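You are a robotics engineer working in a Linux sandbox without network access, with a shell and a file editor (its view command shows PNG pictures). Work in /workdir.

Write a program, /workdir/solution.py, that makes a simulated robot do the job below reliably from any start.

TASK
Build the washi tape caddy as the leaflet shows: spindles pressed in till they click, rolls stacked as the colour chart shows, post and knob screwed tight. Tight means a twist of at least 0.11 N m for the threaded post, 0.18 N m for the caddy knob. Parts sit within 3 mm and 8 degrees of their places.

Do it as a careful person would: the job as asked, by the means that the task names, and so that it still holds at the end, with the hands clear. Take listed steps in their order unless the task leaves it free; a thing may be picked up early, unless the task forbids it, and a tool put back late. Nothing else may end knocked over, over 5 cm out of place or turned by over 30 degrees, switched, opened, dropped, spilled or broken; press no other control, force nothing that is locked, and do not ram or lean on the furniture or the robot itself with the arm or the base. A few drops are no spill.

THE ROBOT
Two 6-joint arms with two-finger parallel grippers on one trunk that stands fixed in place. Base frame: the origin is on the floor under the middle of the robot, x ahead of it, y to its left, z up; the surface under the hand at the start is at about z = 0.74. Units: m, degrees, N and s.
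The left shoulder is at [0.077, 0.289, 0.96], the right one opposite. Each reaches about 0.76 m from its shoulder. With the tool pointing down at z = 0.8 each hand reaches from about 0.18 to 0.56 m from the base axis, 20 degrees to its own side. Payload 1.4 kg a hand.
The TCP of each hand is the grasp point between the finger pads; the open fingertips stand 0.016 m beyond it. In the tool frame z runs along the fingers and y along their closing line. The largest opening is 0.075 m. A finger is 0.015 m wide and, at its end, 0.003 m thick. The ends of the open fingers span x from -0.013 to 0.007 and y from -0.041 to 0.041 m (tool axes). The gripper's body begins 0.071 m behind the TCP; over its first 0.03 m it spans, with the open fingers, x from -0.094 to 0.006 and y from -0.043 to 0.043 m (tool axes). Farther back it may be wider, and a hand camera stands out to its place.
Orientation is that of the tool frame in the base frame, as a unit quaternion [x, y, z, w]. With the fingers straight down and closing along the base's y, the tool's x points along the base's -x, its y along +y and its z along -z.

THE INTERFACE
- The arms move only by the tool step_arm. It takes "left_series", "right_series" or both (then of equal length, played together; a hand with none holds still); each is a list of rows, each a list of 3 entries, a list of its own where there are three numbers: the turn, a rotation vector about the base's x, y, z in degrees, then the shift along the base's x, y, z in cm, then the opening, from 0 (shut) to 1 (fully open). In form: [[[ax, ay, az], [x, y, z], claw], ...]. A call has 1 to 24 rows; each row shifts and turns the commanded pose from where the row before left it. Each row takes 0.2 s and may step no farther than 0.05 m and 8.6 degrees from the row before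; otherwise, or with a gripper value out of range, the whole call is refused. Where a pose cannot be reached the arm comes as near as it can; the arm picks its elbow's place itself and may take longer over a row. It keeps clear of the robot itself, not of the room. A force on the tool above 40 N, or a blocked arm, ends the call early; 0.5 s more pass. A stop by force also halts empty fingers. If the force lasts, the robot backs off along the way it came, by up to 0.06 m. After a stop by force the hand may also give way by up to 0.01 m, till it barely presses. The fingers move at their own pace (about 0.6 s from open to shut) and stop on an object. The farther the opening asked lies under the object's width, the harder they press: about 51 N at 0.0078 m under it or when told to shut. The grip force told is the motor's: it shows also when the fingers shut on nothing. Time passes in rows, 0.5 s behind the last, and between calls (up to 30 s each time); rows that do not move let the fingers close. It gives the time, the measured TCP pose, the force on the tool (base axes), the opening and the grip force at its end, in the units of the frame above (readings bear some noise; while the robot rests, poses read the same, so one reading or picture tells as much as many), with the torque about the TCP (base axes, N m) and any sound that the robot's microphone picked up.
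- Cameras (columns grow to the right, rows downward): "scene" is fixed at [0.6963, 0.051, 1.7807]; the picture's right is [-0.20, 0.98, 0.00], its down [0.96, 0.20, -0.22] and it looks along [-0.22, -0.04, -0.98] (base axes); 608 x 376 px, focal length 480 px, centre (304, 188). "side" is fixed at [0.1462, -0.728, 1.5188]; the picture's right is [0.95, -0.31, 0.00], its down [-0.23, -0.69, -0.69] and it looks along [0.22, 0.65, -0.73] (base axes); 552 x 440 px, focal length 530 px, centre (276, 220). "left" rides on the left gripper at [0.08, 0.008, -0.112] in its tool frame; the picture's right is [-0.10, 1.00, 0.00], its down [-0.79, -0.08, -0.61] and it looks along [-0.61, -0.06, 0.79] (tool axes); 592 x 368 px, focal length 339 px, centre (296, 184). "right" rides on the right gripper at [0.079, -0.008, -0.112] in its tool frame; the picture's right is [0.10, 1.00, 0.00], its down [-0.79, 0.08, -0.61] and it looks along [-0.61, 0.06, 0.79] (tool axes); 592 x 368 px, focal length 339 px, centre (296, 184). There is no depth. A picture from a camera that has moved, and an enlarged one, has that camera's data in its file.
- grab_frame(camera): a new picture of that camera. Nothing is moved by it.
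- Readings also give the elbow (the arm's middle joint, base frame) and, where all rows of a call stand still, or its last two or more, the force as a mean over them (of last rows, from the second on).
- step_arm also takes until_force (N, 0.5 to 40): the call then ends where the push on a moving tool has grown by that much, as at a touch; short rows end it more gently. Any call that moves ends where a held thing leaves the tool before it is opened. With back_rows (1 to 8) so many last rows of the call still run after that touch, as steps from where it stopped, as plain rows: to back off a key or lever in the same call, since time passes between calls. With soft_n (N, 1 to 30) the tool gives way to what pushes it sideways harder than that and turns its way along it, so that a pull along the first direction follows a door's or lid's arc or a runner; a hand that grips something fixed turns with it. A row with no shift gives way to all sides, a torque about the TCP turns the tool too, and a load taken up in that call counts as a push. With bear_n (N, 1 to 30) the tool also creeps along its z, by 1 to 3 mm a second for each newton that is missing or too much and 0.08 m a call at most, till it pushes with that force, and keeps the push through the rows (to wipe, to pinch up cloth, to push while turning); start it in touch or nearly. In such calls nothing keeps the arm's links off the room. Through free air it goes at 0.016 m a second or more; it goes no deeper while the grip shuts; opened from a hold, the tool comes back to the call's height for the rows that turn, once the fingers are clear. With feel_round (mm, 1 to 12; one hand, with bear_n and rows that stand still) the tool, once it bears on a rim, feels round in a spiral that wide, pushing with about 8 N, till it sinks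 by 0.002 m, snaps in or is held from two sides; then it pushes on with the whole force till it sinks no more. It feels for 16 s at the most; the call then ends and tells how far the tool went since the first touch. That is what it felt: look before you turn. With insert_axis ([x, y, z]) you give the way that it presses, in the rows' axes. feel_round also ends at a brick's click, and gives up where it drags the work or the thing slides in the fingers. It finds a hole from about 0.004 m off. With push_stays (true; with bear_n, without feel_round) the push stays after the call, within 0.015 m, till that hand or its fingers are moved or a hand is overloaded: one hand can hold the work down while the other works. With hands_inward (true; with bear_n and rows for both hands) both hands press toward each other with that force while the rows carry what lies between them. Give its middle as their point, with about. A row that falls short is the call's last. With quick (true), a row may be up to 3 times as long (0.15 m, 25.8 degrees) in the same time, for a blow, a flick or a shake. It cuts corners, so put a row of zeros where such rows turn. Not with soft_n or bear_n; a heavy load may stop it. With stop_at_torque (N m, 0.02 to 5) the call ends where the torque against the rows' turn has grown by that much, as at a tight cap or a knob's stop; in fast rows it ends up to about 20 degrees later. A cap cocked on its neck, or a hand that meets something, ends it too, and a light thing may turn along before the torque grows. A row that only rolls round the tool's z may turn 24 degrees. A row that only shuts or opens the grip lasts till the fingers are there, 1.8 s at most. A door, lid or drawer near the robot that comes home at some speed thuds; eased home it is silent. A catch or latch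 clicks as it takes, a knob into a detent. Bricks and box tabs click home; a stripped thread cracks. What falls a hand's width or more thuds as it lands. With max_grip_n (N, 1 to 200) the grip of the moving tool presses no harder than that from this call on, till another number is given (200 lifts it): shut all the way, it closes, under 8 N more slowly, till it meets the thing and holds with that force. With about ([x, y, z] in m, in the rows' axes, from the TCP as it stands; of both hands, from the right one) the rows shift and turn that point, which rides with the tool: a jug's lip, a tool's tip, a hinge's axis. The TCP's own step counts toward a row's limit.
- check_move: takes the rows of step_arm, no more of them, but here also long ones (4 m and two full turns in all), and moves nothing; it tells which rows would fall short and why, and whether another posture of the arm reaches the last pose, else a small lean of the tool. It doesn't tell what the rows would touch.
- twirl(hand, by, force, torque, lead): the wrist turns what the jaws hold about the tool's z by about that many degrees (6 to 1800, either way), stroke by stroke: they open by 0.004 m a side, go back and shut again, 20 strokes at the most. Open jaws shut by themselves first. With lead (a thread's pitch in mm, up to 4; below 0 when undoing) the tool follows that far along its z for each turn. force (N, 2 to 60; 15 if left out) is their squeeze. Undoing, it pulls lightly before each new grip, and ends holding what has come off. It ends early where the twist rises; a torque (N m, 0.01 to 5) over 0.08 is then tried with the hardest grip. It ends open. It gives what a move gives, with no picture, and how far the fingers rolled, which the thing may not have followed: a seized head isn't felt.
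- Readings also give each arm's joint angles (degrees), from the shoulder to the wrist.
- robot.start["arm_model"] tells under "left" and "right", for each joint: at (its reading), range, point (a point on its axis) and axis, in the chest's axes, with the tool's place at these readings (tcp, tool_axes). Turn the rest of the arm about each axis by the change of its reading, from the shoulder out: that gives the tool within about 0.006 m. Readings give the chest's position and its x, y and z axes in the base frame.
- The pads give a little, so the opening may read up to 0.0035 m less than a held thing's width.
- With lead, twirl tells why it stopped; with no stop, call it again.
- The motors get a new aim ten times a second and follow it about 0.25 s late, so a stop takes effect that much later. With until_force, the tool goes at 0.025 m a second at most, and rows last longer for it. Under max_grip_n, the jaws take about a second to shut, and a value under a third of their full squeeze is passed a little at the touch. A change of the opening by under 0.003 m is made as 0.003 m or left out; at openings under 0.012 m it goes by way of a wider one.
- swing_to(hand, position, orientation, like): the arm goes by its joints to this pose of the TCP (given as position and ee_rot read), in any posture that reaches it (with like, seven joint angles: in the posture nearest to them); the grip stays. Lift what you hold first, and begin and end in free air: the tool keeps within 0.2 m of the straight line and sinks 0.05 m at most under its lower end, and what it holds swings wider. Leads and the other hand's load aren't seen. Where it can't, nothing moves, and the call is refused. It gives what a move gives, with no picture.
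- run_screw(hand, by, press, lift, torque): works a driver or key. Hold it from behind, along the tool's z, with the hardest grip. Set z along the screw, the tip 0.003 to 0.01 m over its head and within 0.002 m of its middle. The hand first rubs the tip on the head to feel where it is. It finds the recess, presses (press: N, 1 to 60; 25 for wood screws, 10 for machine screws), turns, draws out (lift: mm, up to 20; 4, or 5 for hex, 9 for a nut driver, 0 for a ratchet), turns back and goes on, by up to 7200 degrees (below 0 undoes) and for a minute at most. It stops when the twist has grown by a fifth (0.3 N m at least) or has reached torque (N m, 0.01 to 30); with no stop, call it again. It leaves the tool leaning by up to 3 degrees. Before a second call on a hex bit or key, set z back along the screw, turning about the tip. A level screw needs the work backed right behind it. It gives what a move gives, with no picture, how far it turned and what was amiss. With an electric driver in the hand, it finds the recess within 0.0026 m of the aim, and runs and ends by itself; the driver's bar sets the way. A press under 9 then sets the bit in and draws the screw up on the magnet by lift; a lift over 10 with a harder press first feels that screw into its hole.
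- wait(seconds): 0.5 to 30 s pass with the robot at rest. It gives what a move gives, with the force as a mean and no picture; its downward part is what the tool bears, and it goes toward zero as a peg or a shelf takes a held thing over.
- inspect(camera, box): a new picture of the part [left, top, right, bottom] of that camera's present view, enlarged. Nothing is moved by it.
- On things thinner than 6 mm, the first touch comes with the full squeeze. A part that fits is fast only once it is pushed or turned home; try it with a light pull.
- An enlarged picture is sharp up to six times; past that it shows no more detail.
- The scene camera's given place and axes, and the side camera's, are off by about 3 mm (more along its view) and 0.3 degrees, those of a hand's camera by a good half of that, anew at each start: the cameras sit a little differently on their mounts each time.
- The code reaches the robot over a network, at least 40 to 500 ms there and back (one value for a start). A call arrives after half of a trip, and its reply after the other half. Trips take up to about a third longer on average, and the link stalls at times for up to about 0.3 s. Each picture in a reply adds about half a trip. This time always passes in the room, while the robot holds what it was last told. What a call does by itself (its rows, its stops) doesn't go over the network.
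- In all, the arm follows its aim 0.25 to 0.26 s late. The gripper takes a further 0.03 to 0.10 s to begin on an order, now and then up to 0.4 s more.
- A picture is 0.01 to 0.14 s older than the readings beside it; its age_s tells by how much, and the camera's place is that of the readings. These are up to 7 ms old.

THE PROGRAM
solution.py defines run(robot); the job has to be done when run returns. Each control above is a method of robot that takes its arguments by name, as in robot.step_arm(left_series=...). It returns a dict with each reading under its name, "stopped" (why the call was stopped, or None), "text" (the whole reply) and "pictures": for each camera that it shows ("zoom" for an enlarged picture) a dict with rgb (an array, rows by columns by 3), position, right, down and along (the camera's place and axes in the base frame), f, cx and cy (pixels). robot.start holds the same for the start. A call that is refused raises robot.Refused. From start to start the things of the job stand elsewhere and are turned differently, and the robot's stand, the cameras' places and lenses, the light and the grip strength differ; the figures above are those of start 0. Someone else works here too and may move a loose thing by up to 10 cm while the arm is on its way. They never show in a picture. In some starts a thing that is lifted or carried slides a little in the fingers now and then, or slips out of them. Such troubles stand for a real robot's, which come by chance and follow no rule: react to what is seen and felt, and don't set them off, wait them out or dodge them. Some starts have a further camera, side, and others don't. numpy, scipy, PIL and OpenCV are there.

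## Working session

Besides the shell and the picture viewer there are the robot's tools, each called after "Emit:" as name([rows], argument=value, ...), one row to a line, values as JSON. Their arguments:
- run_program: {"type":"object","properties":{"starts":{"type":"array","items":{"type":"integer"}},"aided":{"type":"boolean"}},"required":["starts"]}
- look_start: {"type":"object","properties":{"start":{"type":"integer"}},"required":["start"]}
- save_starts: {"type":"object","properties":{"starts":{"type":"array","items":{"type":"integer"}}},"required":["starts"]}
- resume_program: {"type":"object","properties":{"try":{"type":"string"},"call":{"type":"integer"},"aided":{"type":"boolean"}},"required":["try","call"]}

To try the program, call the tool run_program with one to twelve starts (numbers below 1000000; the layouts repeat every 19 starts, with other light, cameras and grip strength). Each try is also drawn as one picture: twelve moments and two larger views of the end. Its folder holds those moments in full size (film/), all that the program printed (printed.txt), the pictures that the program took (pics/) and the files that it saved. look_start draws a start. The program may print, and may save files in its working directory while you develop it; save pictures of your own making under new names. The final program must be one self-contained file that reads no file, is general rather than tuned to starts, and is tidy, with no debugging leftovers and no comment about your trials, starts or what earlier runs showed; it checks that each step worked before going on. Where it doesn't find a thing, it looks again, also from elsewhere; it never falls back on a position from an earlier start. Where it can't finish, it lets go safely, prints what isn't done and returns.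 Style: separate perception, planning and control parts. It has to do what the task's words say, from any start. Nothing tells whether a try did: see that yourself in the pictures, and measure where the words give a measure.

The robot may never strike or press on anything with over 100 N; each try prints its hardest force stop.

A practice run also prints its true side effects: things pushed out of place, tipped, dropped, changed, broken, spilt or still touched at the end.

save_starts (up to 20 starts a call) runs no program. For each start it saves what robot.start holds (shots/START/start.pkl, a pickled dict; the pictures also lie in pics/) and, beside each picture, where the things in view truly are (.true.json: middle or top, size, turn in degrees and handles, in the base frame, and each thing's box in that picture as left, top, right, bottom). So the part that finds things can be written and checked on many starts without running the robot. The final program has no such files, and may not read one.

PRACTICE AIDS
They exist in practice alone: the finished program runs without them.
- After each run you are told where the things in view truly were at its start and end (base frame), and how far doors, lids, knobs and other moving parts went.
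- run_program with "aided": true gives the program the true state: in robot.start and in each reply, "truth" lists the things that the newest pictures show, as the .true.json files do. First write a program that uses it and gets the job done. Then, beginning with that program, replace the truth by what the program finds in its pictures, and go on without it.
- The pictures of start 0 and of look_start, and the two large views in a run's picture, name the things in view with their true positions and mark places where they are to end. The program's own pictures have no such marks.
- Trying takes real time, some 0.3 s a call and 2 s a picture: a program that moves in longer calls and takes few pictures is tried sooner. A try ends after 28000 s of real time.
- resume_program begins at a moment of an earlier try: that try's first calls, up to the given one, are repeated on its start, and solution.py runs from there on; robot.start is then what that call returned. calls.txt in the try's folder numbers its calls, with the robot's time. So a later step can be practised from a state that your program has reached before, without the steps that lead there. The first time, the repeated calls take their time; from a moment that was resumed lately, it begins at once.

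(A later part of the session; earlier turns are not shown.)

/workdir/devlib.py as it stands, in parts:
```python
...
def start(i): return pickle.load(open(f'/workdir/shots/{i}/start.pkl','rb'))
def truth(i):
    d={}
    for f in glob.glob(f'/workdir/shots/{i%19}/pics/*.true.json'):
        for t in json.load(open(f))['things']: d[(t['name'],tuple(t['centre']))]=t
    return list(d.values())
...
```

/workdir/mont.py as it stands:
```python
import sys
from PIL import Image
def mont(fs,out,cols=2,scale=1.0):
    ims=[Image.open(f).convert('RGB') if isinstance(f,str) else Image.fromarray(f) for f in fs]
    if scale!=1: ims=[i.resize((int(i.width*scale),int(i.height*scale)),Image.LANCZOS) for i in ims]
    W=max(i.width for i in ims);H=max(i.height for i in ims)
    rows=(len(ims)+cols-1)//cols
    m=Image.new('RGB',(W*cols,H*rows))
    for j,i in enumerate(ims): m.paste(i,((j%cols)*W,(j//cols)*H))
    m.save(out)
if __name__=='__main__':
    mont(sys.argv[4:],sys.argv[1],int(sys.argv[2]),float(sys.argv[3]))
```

```bash
cd /workdir && cat src/30_fit.py && cat lib0.py && cat devlib.py
```

```text
# ======================================================================================
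# PERCEPTION
# ======================================================================================

class View:
    """A picture with its camera's pose. The camera's axes are right, down and along."""

    def __init__(self, picture, pose=None):
        self.rgb = np.asarray(picture["rgb"])
        self.focal = picture["f"]
        self.centre = np.array([picture["cx"], picture["cy"]])
        self.size = np.array(self.rgb.shape[1::-1])
        self.pose = self.told_pose(picture) if pose is None else pose
        self._tones = {}

    @staticmethod
    def told_pose(picture):
        u, _, v = np.linalg.svd(np.column_stack([picture[k] for k in ("right", "down", "along")]))
        return frame(picture["position"], u @ v)

    @property
    def eye(self):
        return self.pose[:3, 3]

    def local(self, points):
        return (np.asarray(points) - self.eye) @ self.pose[:3, :3]

    def project(self, points):
        local = self.local(points)
        return self.centre + self.focal * local[..., :2] / np.maximum(local[..., 2:], 1e-3)

    def shows(self, points, border=3):
        pixels = self.project(points)
        inside = ((pixels > border) & (pixels < self.size - border)).all(-1)
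        return inside & (self.local(points)[..., 2] > 0.02)

    def onto_level(self, points, height):
        """Where the lines of sight through the points meet a level plane."""
        sight = points - self.eye
        return self.eye + sight * (height - self.eye[2]) / np.minimum(sight[..., 2:], -1e-6)

    def tones(self, blur):
        """The picture in logarithms, so that an edge counts the same in light and shade."""
        blur = 0.8 * 2 ** (round(2 * np.log2(max(blur, 0.8) / 0.8)) / 2)
        if blur not in self._tones:
            if len(self._tones) > 1:
                self._tones.pop(next(iter(self._tones)))
            self._tones[blur] = np.log(cv2.GaussianBlur(self.rgb.astype(np.float32), (0, 0), blur) + 25)
        return self._tones[blur], blur

    def colours(self, points):
        return sample(self.rgb, self.project(points)[None])[0].astype(float)


def sample(image, pixels):
    pixels = (pixels - 0.5).astype(np.float32)
    return cv2.remap(image, pixels[..., 0], pixels[..., 1], cv2.INTER_LINEAR,
                     borderMode=cv2.BORDER_REPLICATE)


def visible_edges(parts, eye, blockers=()):
    """The edge rows of the parts in the world, without those that something hides."""
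    found = []
    for part in parts:
        rows = part.shape.edges(apply(inverse(part.pose), eye))
        rows[:, :9] = (rows[:, :9].reshape(-1, 3) @ part.pose[:3, :3].T).reshape(-1, 9)
        rows[:, :3] += part.pose[:3, 3]
        found.append(rows)
    rows = np.concatenate(found)
    for blocker in (*parts, *blockers):
        rows = rows[~blocker.hides(rows[:, :3], eye)]
    return rows


def picture_normals(view, rows):
    """Each edge point's pixel, and the direction across the edge to its outer side."""
    pixels = view.project(rows[:, :3])
    along = unit(view.project(rows[:, :3] + 1e-4 * rows[:, 3:6]) - pixels)
    normals = np.c_[along[:, 1], -along[:, 0]]
    outward = view.project(rows[:, :3] + 1e-4 * rows[:, 6:9]) - pixels
    return pixels, normals * np.where((normals * outward).sum(1) < 0, -1, 1)[:, None]


class EdgeSearch:
    """Looks across each expected edge of one view for the edges that are really there."""

    STEPS = 12
    CLEAR_CONTRAST = 0.12

    def __init__(self, view, rows, reach):
        self.view, self.points = view, rows[:, :3]
        pixels, self.normals = picture_normals(view, rows)
        self.scale = view.focal / view.local(self.points)[:, 2]
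        self.span = max(reach * float(np.median(self.scale)), 2.5)
        step = self.span / self.STEPS
        tones, blur = view.tones(0.7 * step)
        gap = max(int(round(blur / step)), 1)
        offsets = np.arange(-self.STEPS - gap - 1, self.STEPS + gap + 2) * step
        lines = pixels[:, None] + offsets[None, :, None] * self.normals[:, None]
        sideways = 1.5 * blur * np.c_[-self.normals[:, 1], self.normals[:, 0]][:, None]
        before, centre, after = (sample(tones, lines + k * sideways) for k in (-1, 0, 1))
        profile = (before + centre + after) / 3
        change = (profile[:, 2 * gap:] - profile[:, :-2 * gap]) * blur / (gap * step)
        strength = np.linalg.norm(change, axis=2)
        strength *= np.where(change.sum(2) * rows[:, 9:] < 0, 0.3, 1)
        askew = np.linalg.norm(after - before, axis=2)[:, gap + 1:-gap - 1] / 1.5
        low, mid, high = strength[:, :-2], strength[:, 1:-1], strength[:, 2:]
        peak = (mid > low) & (mid >= high)
        fraction = np.where(peak, (high - low) / np.maximum(2 * (2 * mid - low - high), 1e-9), 0)
        self.offsets = offsets[gap + 1:-gap - 1] + fraction * step
        clear = mid ** 2 / (mid ** 2 + self.CLEAR_CONTRAST ** 2 + 2 * askew ** 2)
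        self.merits = peak * clear * np.sqrt(mid / (mid.max(1, keepdims=True) + 1e-9))
        self.pixels = pixels

    def match(self, motion, softness):
        """For the points after a motion: how far each is from its best edge, and that edge's merit."""
        points = apply(motion, self.points)
        moved = ((self.view.project(points) - self.pixels) * self.normals).sum(1)
        misses = self.offsets - moved[:, None]
        width = max(softness * self.span, 0.7)
        merits = self.merits / (1 + (misses / width) ** 2) ** 2
        best = np.arange(len(points)), merits.argmax(1)
        return points, misses[best] / self.scale, merits[best]

    def slopes(self, points, pivot):
        """How each point moves across its edge, per turn about the pivot and per shift."""
        local = self.view.local(points)
        inward = -(self.normals * local[:, :2]).sum(1) / local[:, 2]
        across = np.c_[self.normals, inward] @ self.view.pose[:3, :3].T
        return np.c_[np.cross(points - pivot, across), across]


class Fit:
    """The motion that lays some parts onto their edges in the views, and how well it does."""

    def __init__(self, motion, pivot, covariance, support, seen):
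        self.motion, self.pivot, self.covariance = motion, pivot, covariance
        self.support, self.seen = support, seen


def spread(turns, shifts, axes=None):
    """A covariance of turns (degrees) and shifts (MM), about and along the columns of axes."""
    sigma = np.r_[np.broadcast_to(turns, 3) * DEG, np.broadcast_to(shifts, 3) * MM]
    axes = np.kron(np.eye(2), np.eye(3) if axes is None else axes)
    return axes @ np.diag(sigma ** 2) @ axes.T


def fit_edges(parts, views, pivot, doubt, reach, blockers=(), start=None):
    """Moves the parts together till their edges lie on those of the pictures.

    doubt is the covariance of that motion beforehand, reach how far off an edge may be.
    """
    weight, step = np.linalg.inv(doubt), np.zeros(6) if start is None else np.array(start, float)
    normal, support, seen = weight, 0.0, 0
    reaches = [reach]
    while reaches[-1] > 0.9 * MM:
        reaches.append(reaches[-1] / 2)
    for reach in reaches:
        motion = twist(step, pivot)
        placed = [part.at(motion @ part.pose) for part in parts]
        searches, sights = [], {}
        for view in views:
            key = view.eye.tobytes()
            if key not in sights:
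                sights[key] = visible_edges(placed, view.eye, blockers)
            rows = sights[key][view.shows(sights[key][:, :3])]
            if len(rows) > 4:
                searches.append(EdgeSearch(view, rows, reach))
        if not searches:
            return Fit(motion, pivot, doubt, 0.0, 0)
        origin, seen = inverse(motion), sum(len(search.points) for search in searches)
        for softness in (0.6, 0.45, 0.3, 0.3):
            normal, pull, support = weight.copy(), -weight @ step, 0.0
            for search in searches:
                points, misses, merits = search.match(twist(step, pivot) @ origin, softness)
                slopes = search.slopes(points, pivot + step[3:])
                noise = (0.08 * MM) ** 2 + (0.35 / search.scale) ** 2 + (0.12 * reach) ** 2
                weights = merits / noise * min(1, 60 / seen)
                normal += slopes.T @ (slopes * weights[:, None])
                pull += slopes.T @ (weights * misses)
                support += np.minimum(2 * merits, 1).sum() / seen
            step = step + np.linalg.solve(normal, pull)
    return Fit(twist(step, pivot), pivot + step[3:], np.linalg.inv(normal), support, seen)


import numpy as np, pickle, time
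from scipy.spatial.transform import Rotation as Rot
np.set_printoptions(precision=4,suppress=True,linewidth=160)
def rv(v): return Rot.from_rotvec(v).as_matrix()
def tool_rot(yaw,lean):
    return Rot.from_euler('ZY',[yaw,180-lean],degrees=True).as_matrix()
def ik(hand,p,R):
    o=np.array([0.06,0.3 if hand=='left' else -0.3,0.96])
    z=R[:,2]; W=p-0.166*z-0.044*R[:,0]-o
    psi=np.arctan2(W[1],W[0]); e=np.array([np.cos(psi),np.sin(psi),0]); n=np.array([-e[1],e[0],0])
    side=np.degrees(np.arcsin(z@n)); pitch=np.arctan2(z@e,z[2])%(2*np.pi)
    r=W@e-0.02-0.074*np.sin(pitch); h=W[2]-0.074*np.cos(pitch)
    a,b=0.264,0.2522; d=np.hypot(r,h)
    c=(d*d-a*a-b*b)/(2*a*b)
    if abs(c)>1: return None
    bend=np.arccos(c); j2=np.arctan2(r,h)-np.arctan2(b*np.sin(bend),a+b*np.cos(bend))
    j3=np.degrees(bend)+13.75; j2=np.degrees(j2); j4=np.degrees(pitch)-j2-j3
    x0=np.cos(pitch)*e-np.sin(pitch)*np.array([0,0,1.]); y0=np.cross(z,x0)
    roll=np.degrees(np.arctan2(R[:,0]@y0,R[:,0]@x0))
    return np.array([np.degrees(psi),j2,j3,j4,side,roll])
def ok(hand,p,R,m=3):
    q=ik(hand,p,R)
    return q is not None and abs(q[3])<88-m and abs(q[4])<88-m and abs(q[5])<118-m and 38<q[2]<175-m
class Arm:
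    def __init__(s,robot,hand):
        s.robot=robot; s.hand=hand; s.r=robot.start; s.claw=min(1,s.r[hand+'_grip_width']/0.075)
    p=property(lambda s:np.array(s.r[s.hand+'_position']))
    R=property(lambda s:Rot.from_quat(s.r[s.hand+'_ee_rot']).as_matrix())
    def rows(s,rows,**k):
        s.r=s.robot.step_arm(**{s.hand+'_series':rows},**k); return s.r
    def rel(s,d=(0,0,0),w=(0,0,0),n=None,v=0.04,hold=0,**k):
        d=np.array(d,float); w=np.array(w,float)
        n=n or int(max(1,np.ceil(np.linalg.norm(d)/v),np.ceil(np.linalg.norm(w)/8)))
        rows=[[list(w/n),list(d*100/n),s.claw]]*n+[[[0,0,0],[0,0,0],s.claw]]*hold
        for i in range(0,len(rows),24):
            s.rows(rows[i:i+24],**k)
            if s.r['stopped']: break
        return s.r
    def go(s,p,R=None,**k):
        w=np.zeros(3) if R is None else Rot.from_matrix(R@s.R.T).as_rotvec(degrees=True)
        return s.rel(np.array(p)-s.p,w,**k)
    def grip(s,c,**k):
        s.claw=c; return s.rel(**k)
    def show(s,tag=''):
        r=s.r;h=s.hand
        extra=[l for l in r['text'].split('\n') if not l.startswith(('left_','right_','time','chest','left joints','right joints','stopped'))]
        print(tag,r['time'],r['stopped'],s.p,r[h+'_wrist_force'],r[h+'_torque'],r[h+'_grip_width'],r[h+'_grasp_force'],extra)
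import glob,json,pickle,time,os
os.environ['OMP_NUM_THREADS']='1'; os.environ['OPENBLAS_NUM_THREADS']='1'
for _f in sorted(glob.glob('/workdir/src/[0-9]*.py')): exec(compile(open(_f).read(),_f,'exec'))
from PIL import Image
from mont import mont
np.set_printoptions(precision=4,suppress=True,linewidth=170)
def loadpic(path):
    p=json.load(open(path.replace('.png','.json'))); p['rgb']=np.array(Image.open(path).convert('RGB')); return p
def start(i): return pickle.load(open(f'/workdir/shots/{i}/start.pkl','rb'))
def truth(i):
    d={}
    for f in glob.glob(f'/workdir/shots/{i%19}/pics/*.true.json'):
        for t in json.load(open(f))['things']: d[(t['name'],tuple(t['centre']))]=t
    return list(d.values())
def draw(view,parts,blockers=(),im=None,col=(0,255,255)):
    im=view.rgb.copy() if im is None else im
    if not parts: return im
    rows=visible_edges(parts,view.eye,blockers); rows=rows[view.shows(rows[:,:3])]
    for u in view.project(rows[:,:3]): im[int(u[1]),int(u[0])]=col
    return im
```

View /workdir/start0/pics/000_scene.png

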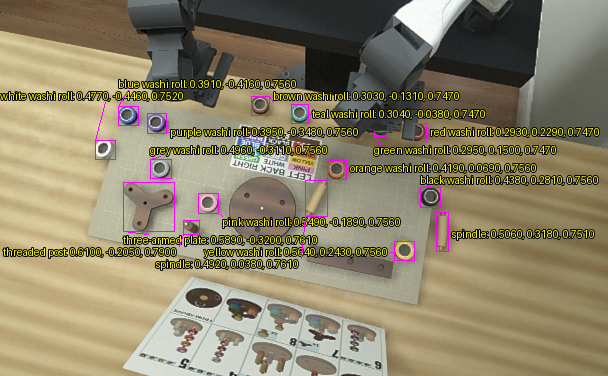

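View /workdir/start0/pics/000_side.png

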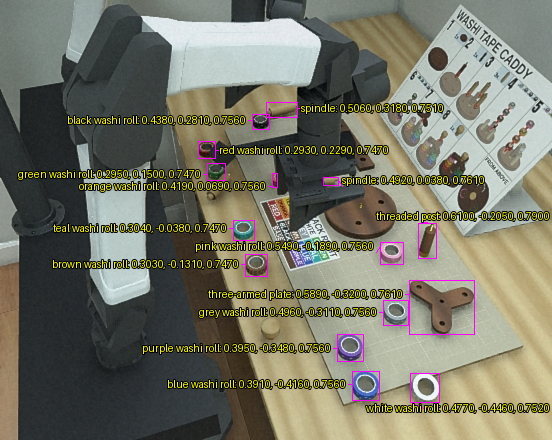

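```bash
cd /workdir && cat calib4.py && cat calib2.py && cat e3.py && cat dev.py && ls runs runs/005_start0 runs/007_start13 && cat mont.py
```

```text
exec(open('calib3.py').read().split('for s in D:')[0])
from scipy.optimize import least_squares
def fk(m,q,dq):
    T=np.eye(4)
    for k,j in enumerate(J6):
        T=T@twist(np.r_[np.array(m['axis'][j])*(q[j]+dq[k]-m['at'][j])*DEG,0,0,0],np.array(m['point'][j]))
    u,_,v=np.linalg.svd(np.array(m['tool_axes']).T)
    return shifted(T@frame(m['tcp'],u@v),[0,0,.96])
for s in D:
    am,res=D[s]
    for h in HANDS:
        G=[x for x in res if x[0]==h and x[3]>.58]; m=am[h]; rows=[]
        for _,r,true,sup,cov in G:
            t=rpose(r,h); q=r[h+'_joint angles']; J,pts,axs=jac(m,q,t[:3,3])
            com=[(pts[1]+pts[2])/2,(pts[2]+pts[3])/2,pts[4],pts[5]+t[:3,2]*.03]; mass=[1.5,1.0,.4,.7]; first=[1,2,4,5]
            g=np.array([sum(axs[j]@np.cross(c-pts[j],-Z*9.8*mm) for c,mm,f in zip(com,mass,first) if f>=j) for j in range(6)])
            g[5]=axs[5]@np.cross(t[:3,0]*.01,-Z*9.8*.7)
            rows.append((true,q,inverse(fk(m,q,np.zeros(6)))@t,g,np.array(q)[list(J6)]-np.array([20,30,85,60,90,0]),np.linalg.cholesky(np.linalg.inv(cov*0+spread(.2,.7))).T))
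        print(s,h,len(G))
        for use in([],['world'],['grav'],['gain'],['sign'],['grav','gain','world']):
            def f(x,raw=False):
                e=[]
                for true,q,corr,g,dq,L in rows:
                    d=x[:6]+('grav' in use)*x[12:18]*g+('gain' in use)*x[18:24]*dq/50+('sign' in use)*x[12:18]*np.tanh(g/.05)
                    T=fk(m,q,d)@corr@twist(x[6:12]*sc,np.zeros(3))
                    if 'world' in use: T=twist(x[24:30]*sc,np.array([.06,0,.96]))@T
                    e.append(difference(true,T)/sc if raw else L@difference(true,T))
                return np.array(e) if raw else np.concatenate(e+[x/np.r_[[4]*6,[.3]*3,[2]*3,[1]*12,[1]*3,[3]*3]])
            x=least_squares(f,np.zeros(30),loss='soft_l1').x
            print('  ',use,np.sqrt((f(x,True)**2).mean(0)).round(2),x[:12].round(1) if not use else np.concatenate([x[{'world':slice(24,30),'grav':slice(12,18),'sign':slice(12,18),'gain':slice(18,24)}[u]] for u in use]).round(1))
from devlib import *
def rpose(r,h): return frame(r[h+'_position'],Rotation.from_quat(r[h+'_ee_rot']).as_matrix())
old=pickle.load(open('tmp/calib.pkl','rb')); out={}
def fk(m,q,dq):
    T=np.eye(4)
    for j in (0,1,3,4,5,6):
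        T=T@twist(np.r_[np.array(m['axis'][j])*(q[j]+dq[j]-m['at'][j])*DEG,0,0,0],np.array(m['point'][j]))
    u,_,v=np.linalg.svd(np.array(m['tool_axes']).T)
    return shifted(T@frame(m['tcp'],u@v),[0,0,.96])
from scipy.optimize import least_squares
for s in (0,18,9):
    st,log=pickle.load(open(f'runs/005_start{s}/log.pkl','rb'))
    T=st['truth']; post=np.array([t for t in T if 'post' in t['name']][0]['centre'])
    parts=[Part(ROLL,frame([*t['centre'][:2],t['foot_top_z'][0]])) for t in T if 'roll' in t['name'] and t['tilt']==0]
    parts+=[Part(POST,frame([*post[:2],.749])),Part(BASE,frame([post[0]-.07,post[1]+.135,.7665])),Part(PLATE,frame([post[0]-.032,post[1]-.115,.757]))]
    res=old[s][1]; am=st['arm_model']
    for it in range(2):
        new=[]; views=[]
        for hand in HANDS[::-1]:
            good=[x for x in res if x[0]==hand and x[3]>.45]
            def pred(x,r):
                q=r[hand+'_joint angles']; dq=np.insert(x[:6],2,0)
                return shifted(fk(am[hand],q,dq)@inverse(fk(am[hand],q,0*dq))@rpose(r,hand),x[6:9]*MM)
            f=lambda x:np.concatenate([difference(g[2],pred(x,g[1]))/np.r_[[.5*DEG]*3,[2*MM]*3] for g in good]+[x/5])
            x=least_squares(f,np.zeros(9),loss='cauchy').x
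            for h,r,pic,p,R in log:
                if h!=hand: continue
                v=View(pic); tool=rpose(r,h); est=pred(x,r); v.pose=est@inverse(tool)@v.pose; g=[Gripper(est,.075)]
                ft=fit_edges(parts,[v],est[:3,3],spread(2,6),7*MM,g)
                true=inverse(ft.motion)@est; new.append((h,r,true,ft.support,ft.covariance)); v.pose=inverse(ft.motion)@v.pose; v._tones={}
                views.append((v,true,ft.support))
        res=new
        for q in parts[-3:]:
            d=[]
            for v,true,sup in views:
                if sup>.5:
                    ft=fit_edges([q],[v],q.middle,spread([.01,.01,1],[3,3,.01]),2*MM,[Gripper(true,.075)]); v._tones={}
                    if ft.support>.5 and ft.seen>60: d.append(difference(ft.motion@q.pose,q.pose))
            q.pose=stepped(q.pose,np.median(d,0)); print(q.name,q.pose[:3,3]-post,end='; ')
        print(np.round(np.percentile([x[3] for x in res],[0,10,50]),2))
    out[s]=(am,res)
pickle.dump(out,open('tmp/calib2.pkl','wb'))
def zoom(robot,cam,P,k=6,pic=None):
    p=pic or robot.start['pictures'][cam]; d=np.array(P)-p['position']; z=d@p['along']
    u=p['cx']+p['f']*(d@p['right'])/z; v=p['cy']+p['f']*(d@p['down'])/z
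    H,W=p['rgb'].shape[:2]; w=W/k/2; h=H/k/2
    u=np.clip(u,w,W-w); v=np.clip(v,h,H-h)
    return robot.inspect(camera=cam,box=[u-w,v-h,u+w,v+h])['pictures']['zoom']
def run(robot):
    T={t['name']:t for t in robot.start['truth']}
    post=np.array(T['threaded post']['centre']); base=post+[-.07,.13,-.03]
    A={h:Arm(robot,h) for h in('left','right')}
    for h,sg in(('left',1),('right',-1)):
        A[h].go([.2,.45*sg,1.0],tool_rot(40*sg,0))
    for P in (post,base,T['three-armed plate']['centre'],base+[.07,.21,0]):
        zoom(robot,'side',P); zoom(robot,'scene',P)
    for t in robot.start['truth']:
        if t['name'] in('spindle','red washi roll'): zoom(robot,'side',t['centre']); zoom(robot,'scene',t['centre'])
    a=A['right']
    for yaw,c in((0,1),(90,1),(90,0)):
        a.claw=c;a.go([.35,-.25,.92],tool_rot(yaw,0),hold=4); a.show()
        zoom(robot,'side',a.p+[0,0,.06],2.2)
        robot.grab_frame(camera='right')
    a.claw=1
    a.go(post+[-.05,0,.06],tool_rot(10,30),hold=3); a.show()
    robot.grab_frame(camera='right')
    a.go(post+[-.05,0,.02],tool_rot(10,45),hold=3); a.show()
    robot.grab_frame(camera='right')
    a.go(post+[-.05,0,.1],tool_rot(10,20),hold=3); a.show()
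    a.claw=0
    a.go(base+[0,-.1,.1],tool_rot(90,0),hold=3); a.show()
    a.go(base+[0,-.1,.03],hold=1); a.show()
    a.rel([0,0,-.05],v=.005,until_force=8); a.show('down')
    a.rel([0,0,.006],hold=1); a.show()
    zoom(robot,'scene',base,4)
    a.rel([0,.04,0],v=.002,until_force=10); a.show('push')
    zoom(robot,'scene',base,4)
    a.rel([0,-.01,0]); a.rel([0,0,.1]); a.go([.2,-.45,1.0],tool_rot(-40,0))
    zoom(robot,'scene',base)
import json,numpy as np,pickle,cv2
from PIL import Image
from scipy.spatial.transform import Rotation as Rot
np.set_printoptions(precision=4,suppress=True,linewidth=160)
def loadpic(path):
    p=json.load(open(path.replace('.png','.json')))
    for k in ('position','right','down','along'): p[k]=np.array(p[k])
    p['rgb']=np.array(Image.open(path).convert('RGB'))
    return p
def proj(p,P):
    d=np.array(P)-p['position']; z=d@p['along']
    return np.stack([p['cx']+p['f']*(d@p['right'])/z,p['cy']+p['f']*(d@p['down'])/z],-1)
def back(p,u,v,z):
    d=p['along']+p['right']*(u-p['cx'])/p['f']+p['down']*(v-p['cy'])/p['f']
    return p['position']+d*(z-p['position'][2])/d[2]
def start(i): return pickle.load(open(f'/workdir/shots/{i}/start.pkl','rb'))
def ortho(p,c,z,half,res):
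    n=int(2*half/res); a=(np.arange(n)-n/2+.5)*res
    X,Y=np.meshgrid(c[0]-a,c[1]-a,indexing='ij')
    uv=proj(p,np.stack([X,Y,np.full_like(X,z)],-1)).astype(np.float32)-.5
    return cv2.remap(p['rgb'],uv[...,0],uv[...,1],cv2.INTER_CUBIC)
runs:
002_start7
003_start8
004_start0
005_start0
005_start18
005_start9
006_start13
007_start13

runs/005_start0:
calls.txt
film
film.png
log.pkl
pics
printed.txt
solution.py

runs/007_start13:
calls.txt
film
film.png
pics
pics.pkl
printed.txt
solution.py
import sys
from PIL import Image
def mont(fs,out,cols=2,scale=1.0):
    ims=[Image.open(f).convert('RGB') if isinstance(f,str) else Image.fromarray(f) for f in fs]
    if scale!=1: ims=[i.resize((int(i.width*scale),int(i.height*scale)),Image.LANCZOS) for i in ims]
    W=max(i.width for i in ims);H=max(i.height for i in ims)
    rows=(len(ims)+cols-1)//cols
    m=Image.new('RGB',(W*cols,H*rows))
    for j,i in enumerate(ims): m.paste(i,((j%cols)*W,(j//cols)*H))
    m.save(out)
if __name__=='__main__':
    mont(sys.argv[4:],sys.argv[1],int(sys.argv[2]),float(sys.argv[3]))
```

```bash
cd /workdir && cat calib1.py && python3 - <<'E'
from devlib import *
for i in range(19):
    s=start(i); p=s['pictures']['scene']
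    print(i,s['chest position'],np.round(p['position'],2),round(p['f']),p['rgb'].shape,np.round(p['along'],2),s['pictures']['left']['f'],s['pictures']['right']['f'],s['pictures']['right']['rgb'].shape, min(t['foot_top_z'][0] for t in truth(i)))
s=start(0); print(s['pictures']['right']['position'],s['pictures']['right']['along'], s['right_ee_rot'])
print(truth(0)[0])
mont([start(i)['pictures']['scene']['rgb'] for i in range(19)]+[start(3)['pictures']['right']['rgb']],'tmp/m.png',4,0.75)
E
```

```text
from devlib import *
def rpose(r,h): return frame(r[h+'_position'],Rotation.from_quat(r[h+'_ee_rot']).as_matrix())
def coarse(view,parts,blockers,tcp):
    tones,_=view.tones(2.2); gx=cv2.Sobel(tones,cv2.CV_32F,1,0)/8; gy=cv2.Sobel(tones,cv2.CV_32F,0,1)/8
    a=(gx*gx).sum(2); b=(gx*gy).sum(2); c=(gy*gy).sum(2); m=a+c+.02**2
    F=np.dstack([(a-c)/m,2*b/m])
    rows=visible_edges(parts,view.eye,blockers); rows=rows[view.shows(rows[:,:3],-20)]
    best=(-1,)
    for roll in np.arange(-8,9,2)*DEG:
      for dz in (-.01,0,.01):
        M=twist(np.r_[view.pose[:3,2]*roll,view.pose[:3,2]*dz],view.eye); r=rows.copy(); r[:,:3]=apply(M,r[:,:3])
        uv,n=picture_normals(view,r); k=np.c_[n[:,0]**2-n[:,1]**2,2*n[:,0]*n[:,1]]
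        S=45; Fp=np.pad(F,((S+40,S+40),(S+40,S+40),(0,0))); acc=0
        for (u,v),kk in zip(uv.astype(int)[::2],k[::2]):
            if -35<u<625 and -35<v<400: acc=acc+Fp[v+40:v+40+2*S+1:2,u+40:u+40+2*S+1:2]@kk
        j=np.unravel_index(np.argmax(acc),acc.shape)
        if acc[j]>best[0]: best=(acc[j],M,j[1]*2-S,j[0]*2-S)
    _,M,du,dv=best
    M=twist(np.r_[view.pose[:3,:3]@[-dv/view.focal/1.1,du/view.focal/1.1,0],0,0,0],view.eye)@M
    return difference(M@frame(tcp),frame(tcp))
out={}
for s in (0,18,9):
    st,log=pickle.load(open(f'runs/005_start{s}/log.pkl','rb'))
    T=st['truth']; post=np.array([t for t in T if 'post' in t['name']][0]['centre'])
    parts=[Part(ROLL,frame([*t['centre'][:2],t['foot_top_z'][0]])) for t in T if 'roll' in t['name'] and t['tilt']==0]
    parts+=[Part(POST,frame([*post[:2],.749])),Part(BASE,frame([post[0]-.07,post[1]+.13,.7665])),Part(PLATE,frame([post[0]-.03,post[1]-.115,.757]))]
    ims=[]; res=[]
    for h,r,pic,p,R in log:
        v=View(pic); tool=rpose(r,h); g=[Gripper(tool,.075)]
        x=coarse(v,parts,g,tool[:3,3]); f=fit_edges(parts,[v],tool[:3,3],spread(4,10),8*MM,g,x)
        true=inverse(f.motion)@tool; res.append((h,r,true,f.support,f.covariance))
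        ims.append(draw(v,[q.at(f.motion@q.pose) for q in parts],g))
    print(s,np.round([x[3] for x in res],2)); out[s]=(st['arm_model'],res)
    if s==0: mont(ims[::8],'tmp/a.png',2)
pickle.dump(out,open('tmp/calib.pkl','wb'))
0 [0.0001, 0.0, 0.96] [0.7  0.05 1.78] 480 (376, 608, 3) [-0.22 -0.04 -0.98] 339.3 339.3 (368, 592, 3) 0.738
1 [-0.0002, -0.0, 0.96] [ 0.63 -0.24  2.09] 516 (376, 608, 3) [-0.18  0.18 -0.97] 339.3 339.3 (368, 592, 3) 0.74
2 [-0.0001, -0.0, 0.9601] [0.38 0.14 1.87] 327 (376, 608, 3) [ 0.05 -0.13 -0.99] 339.3 339.3 (368, 592, 3) 0.737
3 [0.0, -0.0001, 0.9601] [0.05 0.29 2.14] 516 (376, 608, 3) [ 0.26 -0.26 -0.93] 339.3 339.3 (368, 592, 3) 0.739
4 [-0.0002, -0.0002, 0.9601] [ 0.4  -0.05  1.82] 315 (376, 608, 3) [-0.08  0.1  -0.99] 339.3 339.3 (368, 592, 3) 0.738
5 [-0.0, 0.0001, 0.9601] [ 0.72 -0.    2.1 ] 516 (376, 608, 3) [-0.33  0.1  -0.94] 339.3 339.3 (368, 592, 3) 0.74
6 [0.0002, 0.0001, 0.9601] [ 0.52 -0.1   1.79] 360 (376, 608, 3) [-0.03  0.09 -1.  ] 339.3 339.3 (368, 592, 3) 0.74
7 [-0.0001, 0.0002, 0.9601] [0.24 0.18 1.82] 497 (376, 608, 3) [ 0.23 -0.09 -0.97] 339.3 339.3 (368, 592, 3) 0.739
8 [-0.0001, -0.0, 0.9599] [0.24 0.1  1.87] 504 (376, 608, 3) [ 0.25 -0.19 -0.95] 339.3 339.3 (368, 592, 3) 0.737
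9 [-0.0, -0.0, 0.96] [ 0.64 -0.63  1.47] 382 (376, 608, 3) [-0.28  0.65 -0.7 ] 339.3 339.3 (368, 592, 3) 0.735
10 [0.0, 0.0, 0.9601] [0.7  0.2  2.08] 516 (376, 608, 3) [-0.27 -0.16 -0.95] 339.3 339.3 (368, 592, 3) 0.739
11 [0.0001, 0.0001, 0.9602] [0.23 0.23 1.85] 424 (376, 608, 3) [ 0.23 -0.22 -0.95] 339.3 339.3 (368, 592, 3) 0.738
12 [0.0, -0.0001, 0.96] [ 0.74 -0.07  1.77] 406 (376, 608, 3) [-0.32  0.05 -0.94] 339.3 339.3 (368, 592, 3) 0.738
13 [-0.0001, 0.0001, 0.96] [0.53 0.41 2.1 ] 516 (376, 608, 3) [-0.1  -0.25 -0.96] 339.3 339.3 (368, 592, 3) 0.737
14 [0.0001, -0.0, 0.9599] [0.26 0.24 1.78] 408 (376, 608, 3) [ 0.12 -0.36 -0.92] 339.3 339.3 (368, 592, 3) 0.74
15 [0.0, 0.0002, 0.96] [ 0.11 -0.16  1.82] 374 (376, 608, 3) [ 0.18  0.25 -0.95] 339.3 339.3 (368, 592, 3) 0.738
16 [0.0, 0.0, 0.96] [0.15 0.24 1.78] 378 (376, 608, 3) [ 0.23 -0.26 -0.94] 339.3 339.3 (368, 592, 3) 0.739
17 [0.0, 0.0, 0.96] [ 0.28 -0.13  1.81] 443 (376, 608, 3) [ 0.1   0.14 -0.99] 339.3 339.3 (368, 592, 3) 0.738
18 [-0.0001, 0.0, 0.9601] [0.53 0.01 2.17] 516 (376, 608, 3) [-0.2  -0.04 -0.98] 339.3 339.3 (368, 592, 3) 0.737
[ 0.2548 -0.2193  1.0815] [ 0.6092  0.0643 -0.7904] [-0.002, 1.0, 0.003, -0.001]
{'name': 'black washi roll', 'centre': [0.438, 0.281, 0.756], 'size': [0.04, 0.038, 0.015], 'yaw': 133.0, 'tilt': 0, 'foot_top_z': [0.749, 0.764], 'box': [410, 119, 451, 158]}
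```

View /workdir/tmp/m.png

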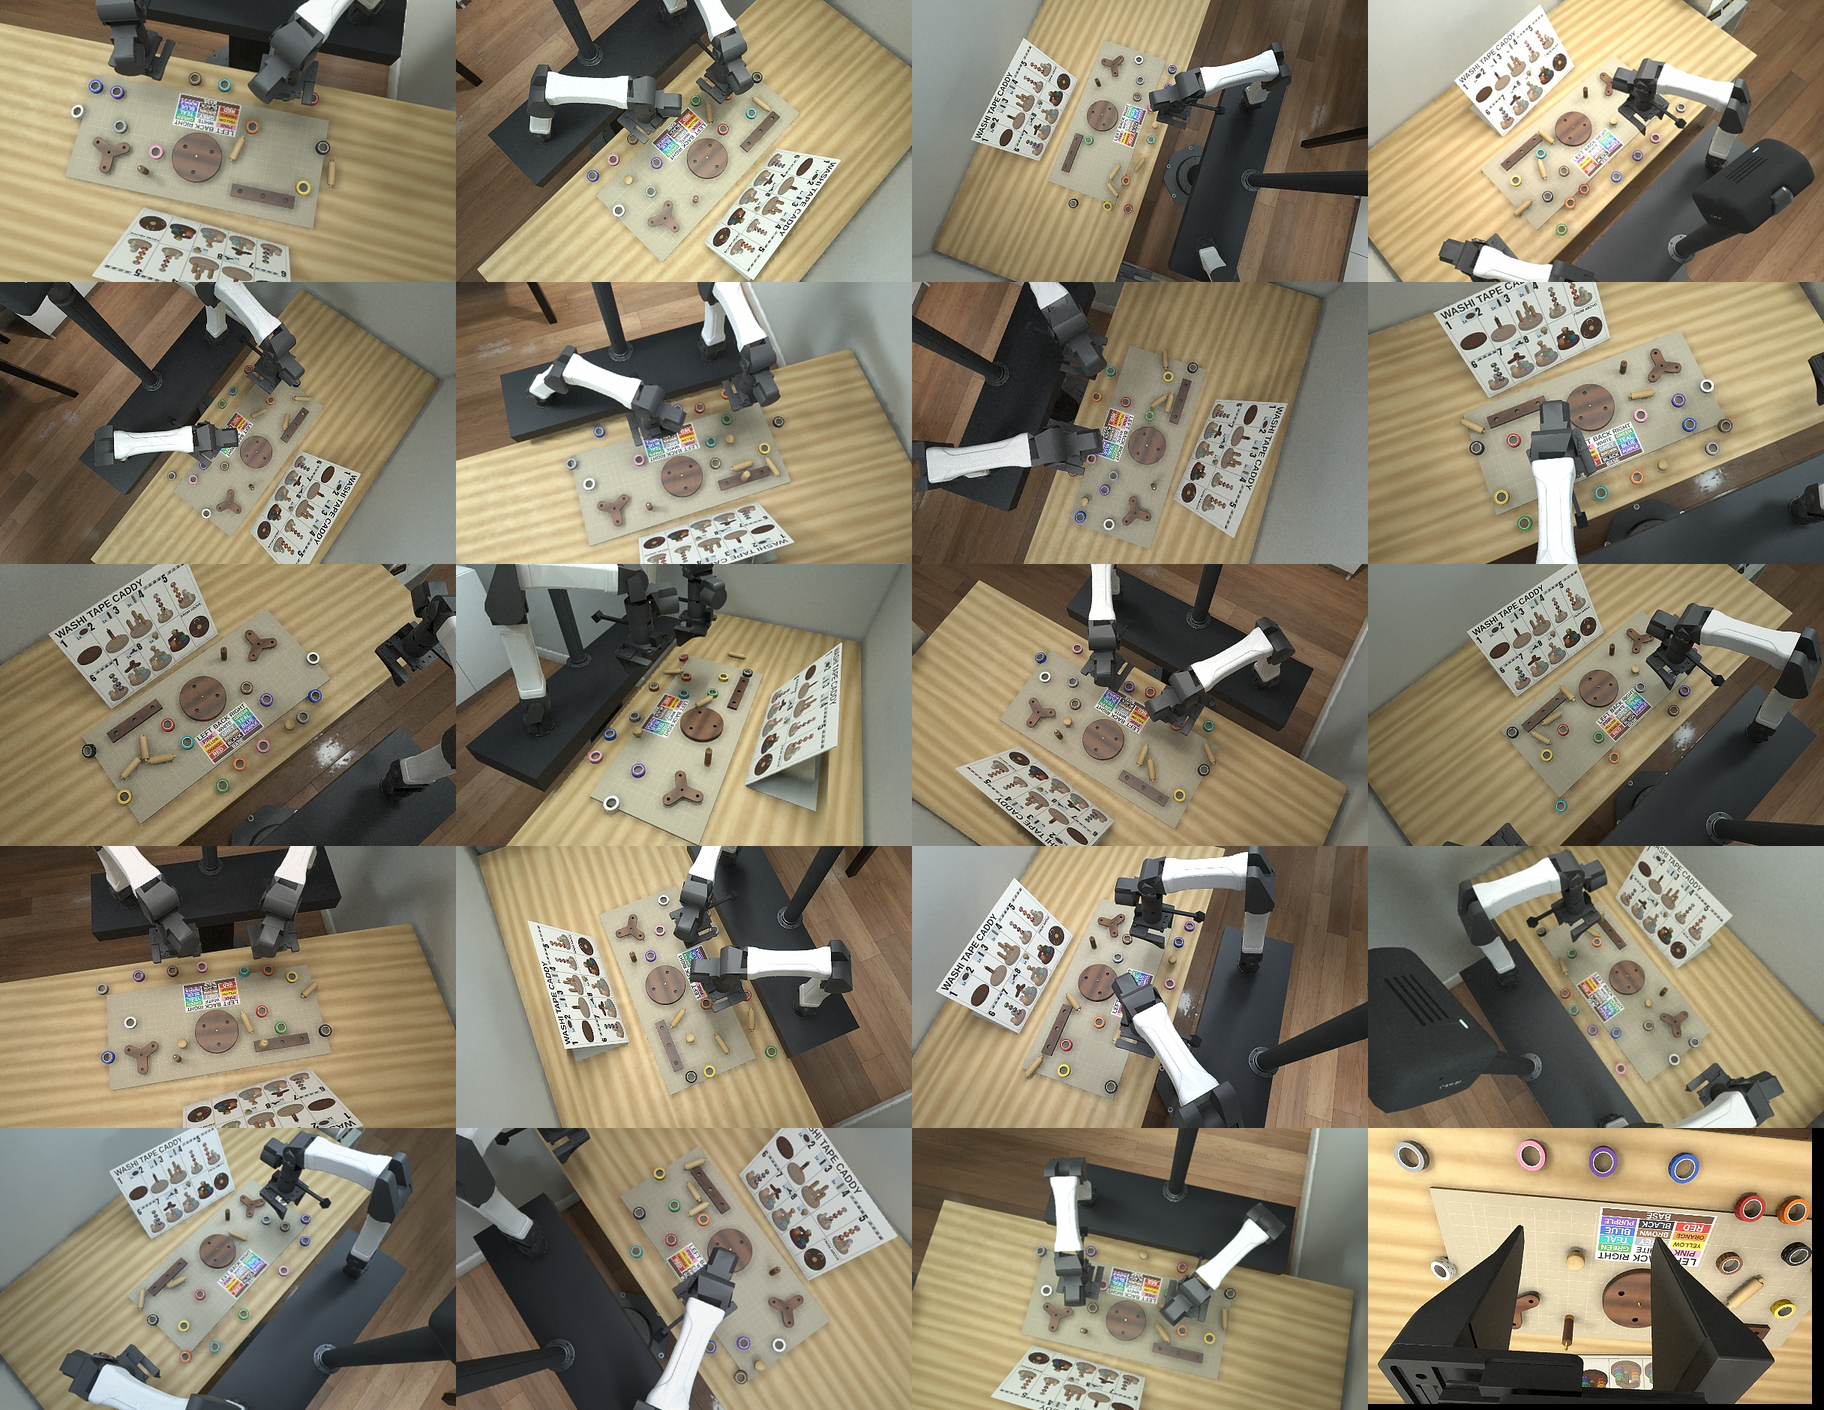

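```bash
cd /workdir && python3 - <<'E'
from devlib import *
s=start(0)
for h in HANDS:
    m=s['arm_model'][h]
    for k,v in m.items(): print(h,k,np.array(v).tolist())
st,log=pickle.load(open(f'runs/005_start0/log.pkl','rb'))
print(log[0][1]['text'])
print([ (np.round(r[h+'_joint angles']),r['stopped']) for h,r,pic,p,R in log][:12])
E
cat e4.py; tail -5 runs/005_start0/calls.txt | cut -c1-300
```

```text
left at [32.16, 17.67, 0.0, 86.51, 75.26, 90.11, 32.01]
left range [[-148.0, 173.0], [-88.0, 118.0], [0.0, 0.0], [2.0, 175.0], [-88.0, 88.0], [2.0, 178.0], [-118.0, 118.0]]
left point [[0.06, 0.3, -0.0409], [0.0769, 0.2893, 0.0], [0.0769, 0.2893, 0.0], [0.1447, 0.2467, 0.2516], [0.3583, 0.1124, 0.2497], [0.3923, 0.091, 0.1761], [0.3592, 0.1119, 0.1404]]
left axis [[0.0, 0.0, -1.0], [0.5323, 0.8465, 0.0], [0.0, 0.0, 0.0], [0.5323, 0.8465, 0.0], [0.5323, 0.8465, 0.0], [0.8465, -0.5323, 0.01], [-0.0095, 0.0037, 0.9999]]
left slides [False, False, False, False, False, False, False]
left tcp [0.3165, 0.1115, 0.009]
left tool_axes [[-1.0, 0.0026, -0.0095], [0.0026, 1.0, -0.0037], [0.0095, -0.0037, -0.9999]]
right at [15.62, 12.68, 0.0, 92.93, 74.39, 89.74, 15.45]
right range [[-148.0, 173.0], [-88.0, 118.0], [0.0, 0.0], [2.0, 175.0], [-88.0, 88.0], [2.0, 178.0], [-118.0, 118.0]]
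right point [[0.06, -0.3, -0.0409], [0.0793, -0.2946, 0.0], [0.0793, -0.2946, 0.0], [0.1351, -0.279, 0.2576], [0.3779, -0.2111, 0.2494], [0.4159, -0.2005, 0.1754], [0.3778, -0.211, 0.1401]]
right axis [[0.0, 0.0, 1.0], [-0.2692, 0.9631, 0.0], [0.0, 0.0, 0.0], [-0.2692, 0.9631, 0.0], [-0.2692, 0.9631, 0.0], [-0.9631, -0.2692, 0.0], [-0.0012, 0.0044, -1.0]]
right slides [False, False, False, False, False, False, False]
right tcp [0.3337, -0.2105, 0.0092]
right tool_axes [[-1.0, -0.0028, 0.0012], [-0.0028, 1.0, 0.0044], [-0.0012, 0.0044, -1.0]]
time: 11.1
left_position: [0.2004, 0.548, 1.0007]
left_ee_rot: [-0.422, 0.907, 0.002, 0.001]
left_wrist_force: [-1.8, -1.8, -1.0]
left_mean force: [-1.15, -1.53, -0.98]
left_torque: [-0.01, -0.02, 0.02]
left_grip_width: 0.075
left_grasp_force: 0.1
left_joint angles: [-59.0, 12.3, 0.0, 86.2, 81.3, 90.1, -9.1]
left_elbow: [0.0991, 0.365, 1.2178]
right_position: [0.4427, -0.18, 0.8717]
right_ee_rot: [-0.243, 0.912, 0.155, 0.292]
right_wrist_force: [-0.7, 0.2, 1.1]
right_mean force: [-1.87, -0.33, 0.01]
right_torque: [0.02, -0.01, -0.01]
right_grip_width: 0.075
right_grasp_force: 0.1
right_joint angles: [10.8, 14.2, 0.0, 119.7, 12.0, 70.6, -12.9]
right_elbow: [0.143, -0.2839, 1.2159]
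chest position: [0.0001, 0.0, 0.96]
chest axes: [[1.0, 0.0, 0.0], [0.0, 1.0, 0.0], [0.0, 0.0, 1.0]]
[(array([ 11.,  14.,   0., 120.,  12.,  71., -13.]), None), (array([ 33.,  31.,   0.,  74.,  68.,  86., -41.]), None), (array([ 28.,   7.,   0., 120.,  26.,  98.,  25.]), None), (array([ -1.,  29.,   0.,  70.,  82.,  64., -95.]), None), (array([ 47.,  36.,   0.,  68.,  73., 120.,  75.]), None), (array([ 34.,  50.,   0.,  48.,  77., 112.,  53.]), None), (array([ 28.,  23.,   0.,  72.,  78.,  85., -56.]), None), (array([ 42.,  49.,   0.,  55.,  80., 104., -34.]), None), (array([ 29.,  49.,   0.,  49.,  88.,  90., -24.]), None), (array([ 38.,  40.,   0.,  66.,  64., 107.,  70.]), None), (array([ 27.,  23.,   0., 102.,  35.,  80., -50.]), None), (array([ 31.,   6.,   0., 125.,  17.,  93.,  -7.]), None)]
def zoom(robot,cam,P,k=6,pic=None):
    p=pic or robot.start['pictures'][cam]; d=np.array(P)-p['position']; z=d@p['along']
    u=p['cx']+p['f']*(d@p['right'])/z; v=p['cy']+p['f']*(d@p['down'])/z
    H,W=p['rgb'].shape[:2]; w=W/k/2; h=H/k/2
    u=np.clip(u,w,W-w); v=np.clip(v,h,H-h)
    return robot.inspect(camera=cam,box=[u-w,v-h,u+w,v+h])['pictures']['zoom']
def run(robot):
    T={t['name']:t for t in robot.start['truth']}
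    post=np.array(T['threaded post']['centre']); base=post+[-.07,.13,-.03]
    A={h:Arm(robot,h) for h in('left','right')}
    for h,sg in(('left',1),('right',-1)):
        A[h].go([.15,.5*sg,1.0],tool_rot(60*sg,0))
    pics={}
    for n,P in dict(post=post,base=base,plate=T['three-armed plate']['centre'],rack=base+[.07,.21,0],knob=[.41,.2,.76],sp=[.335,.3,.76],sp2=[.45,.15,.76],chart=base+[-.13,0,0],roll=T['white washi roll']['centre']).items():
        for c in('side','scene'): pics[n,c]=zoom(robot,c,P,6 if (n,c)!=('base','side') else 5)
    a=A['right']
    for yaw in (18,108):
        a.go([.35,-.25,.92],tool_rot(yaw,0),hold=3)
        pics['hand',yaw]=zoom(robot,'side',a.p+[0,0,.06],2.2); pics['read',yaw]=a.r
    a.claw=0
    a.go(base+[-.11,0,.1],tool_rot(45,0),hold=3); a.show()
    a.go(base+[-.11,0,.02],hold=1); a.show()
    a.rel([0,0,-.03],v=.003,until_force=10); a.show('down')
    a.rel([0,0,.005],hold=1); a.show()
    pics['b0']=zoom(robot,'scene',base,4)
    for k in range(16):
        a.rel([.003,0,0],hold=3); a.show('push')
        if a.r['stopped'] or abs(a.r['right_wrist_force'][0])>22: break
    pics['b1']=zoom(robot,'scene',base,4)
    a.rel([-.02,0,0]); a.rel([0,0,.1]); a.go([.2,-.45,1.0],tool_rot(-40,0))
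    pics['b2']=zoom(robot,'scene',base)
    pickle.dump(pics,open('pics.pkl','wb'))
149 191.5 s step_arm
150 191.5 s grab_frame
151 192.6 s wait
152 194.8 s step_arm
153 196.7 s step_arm
```

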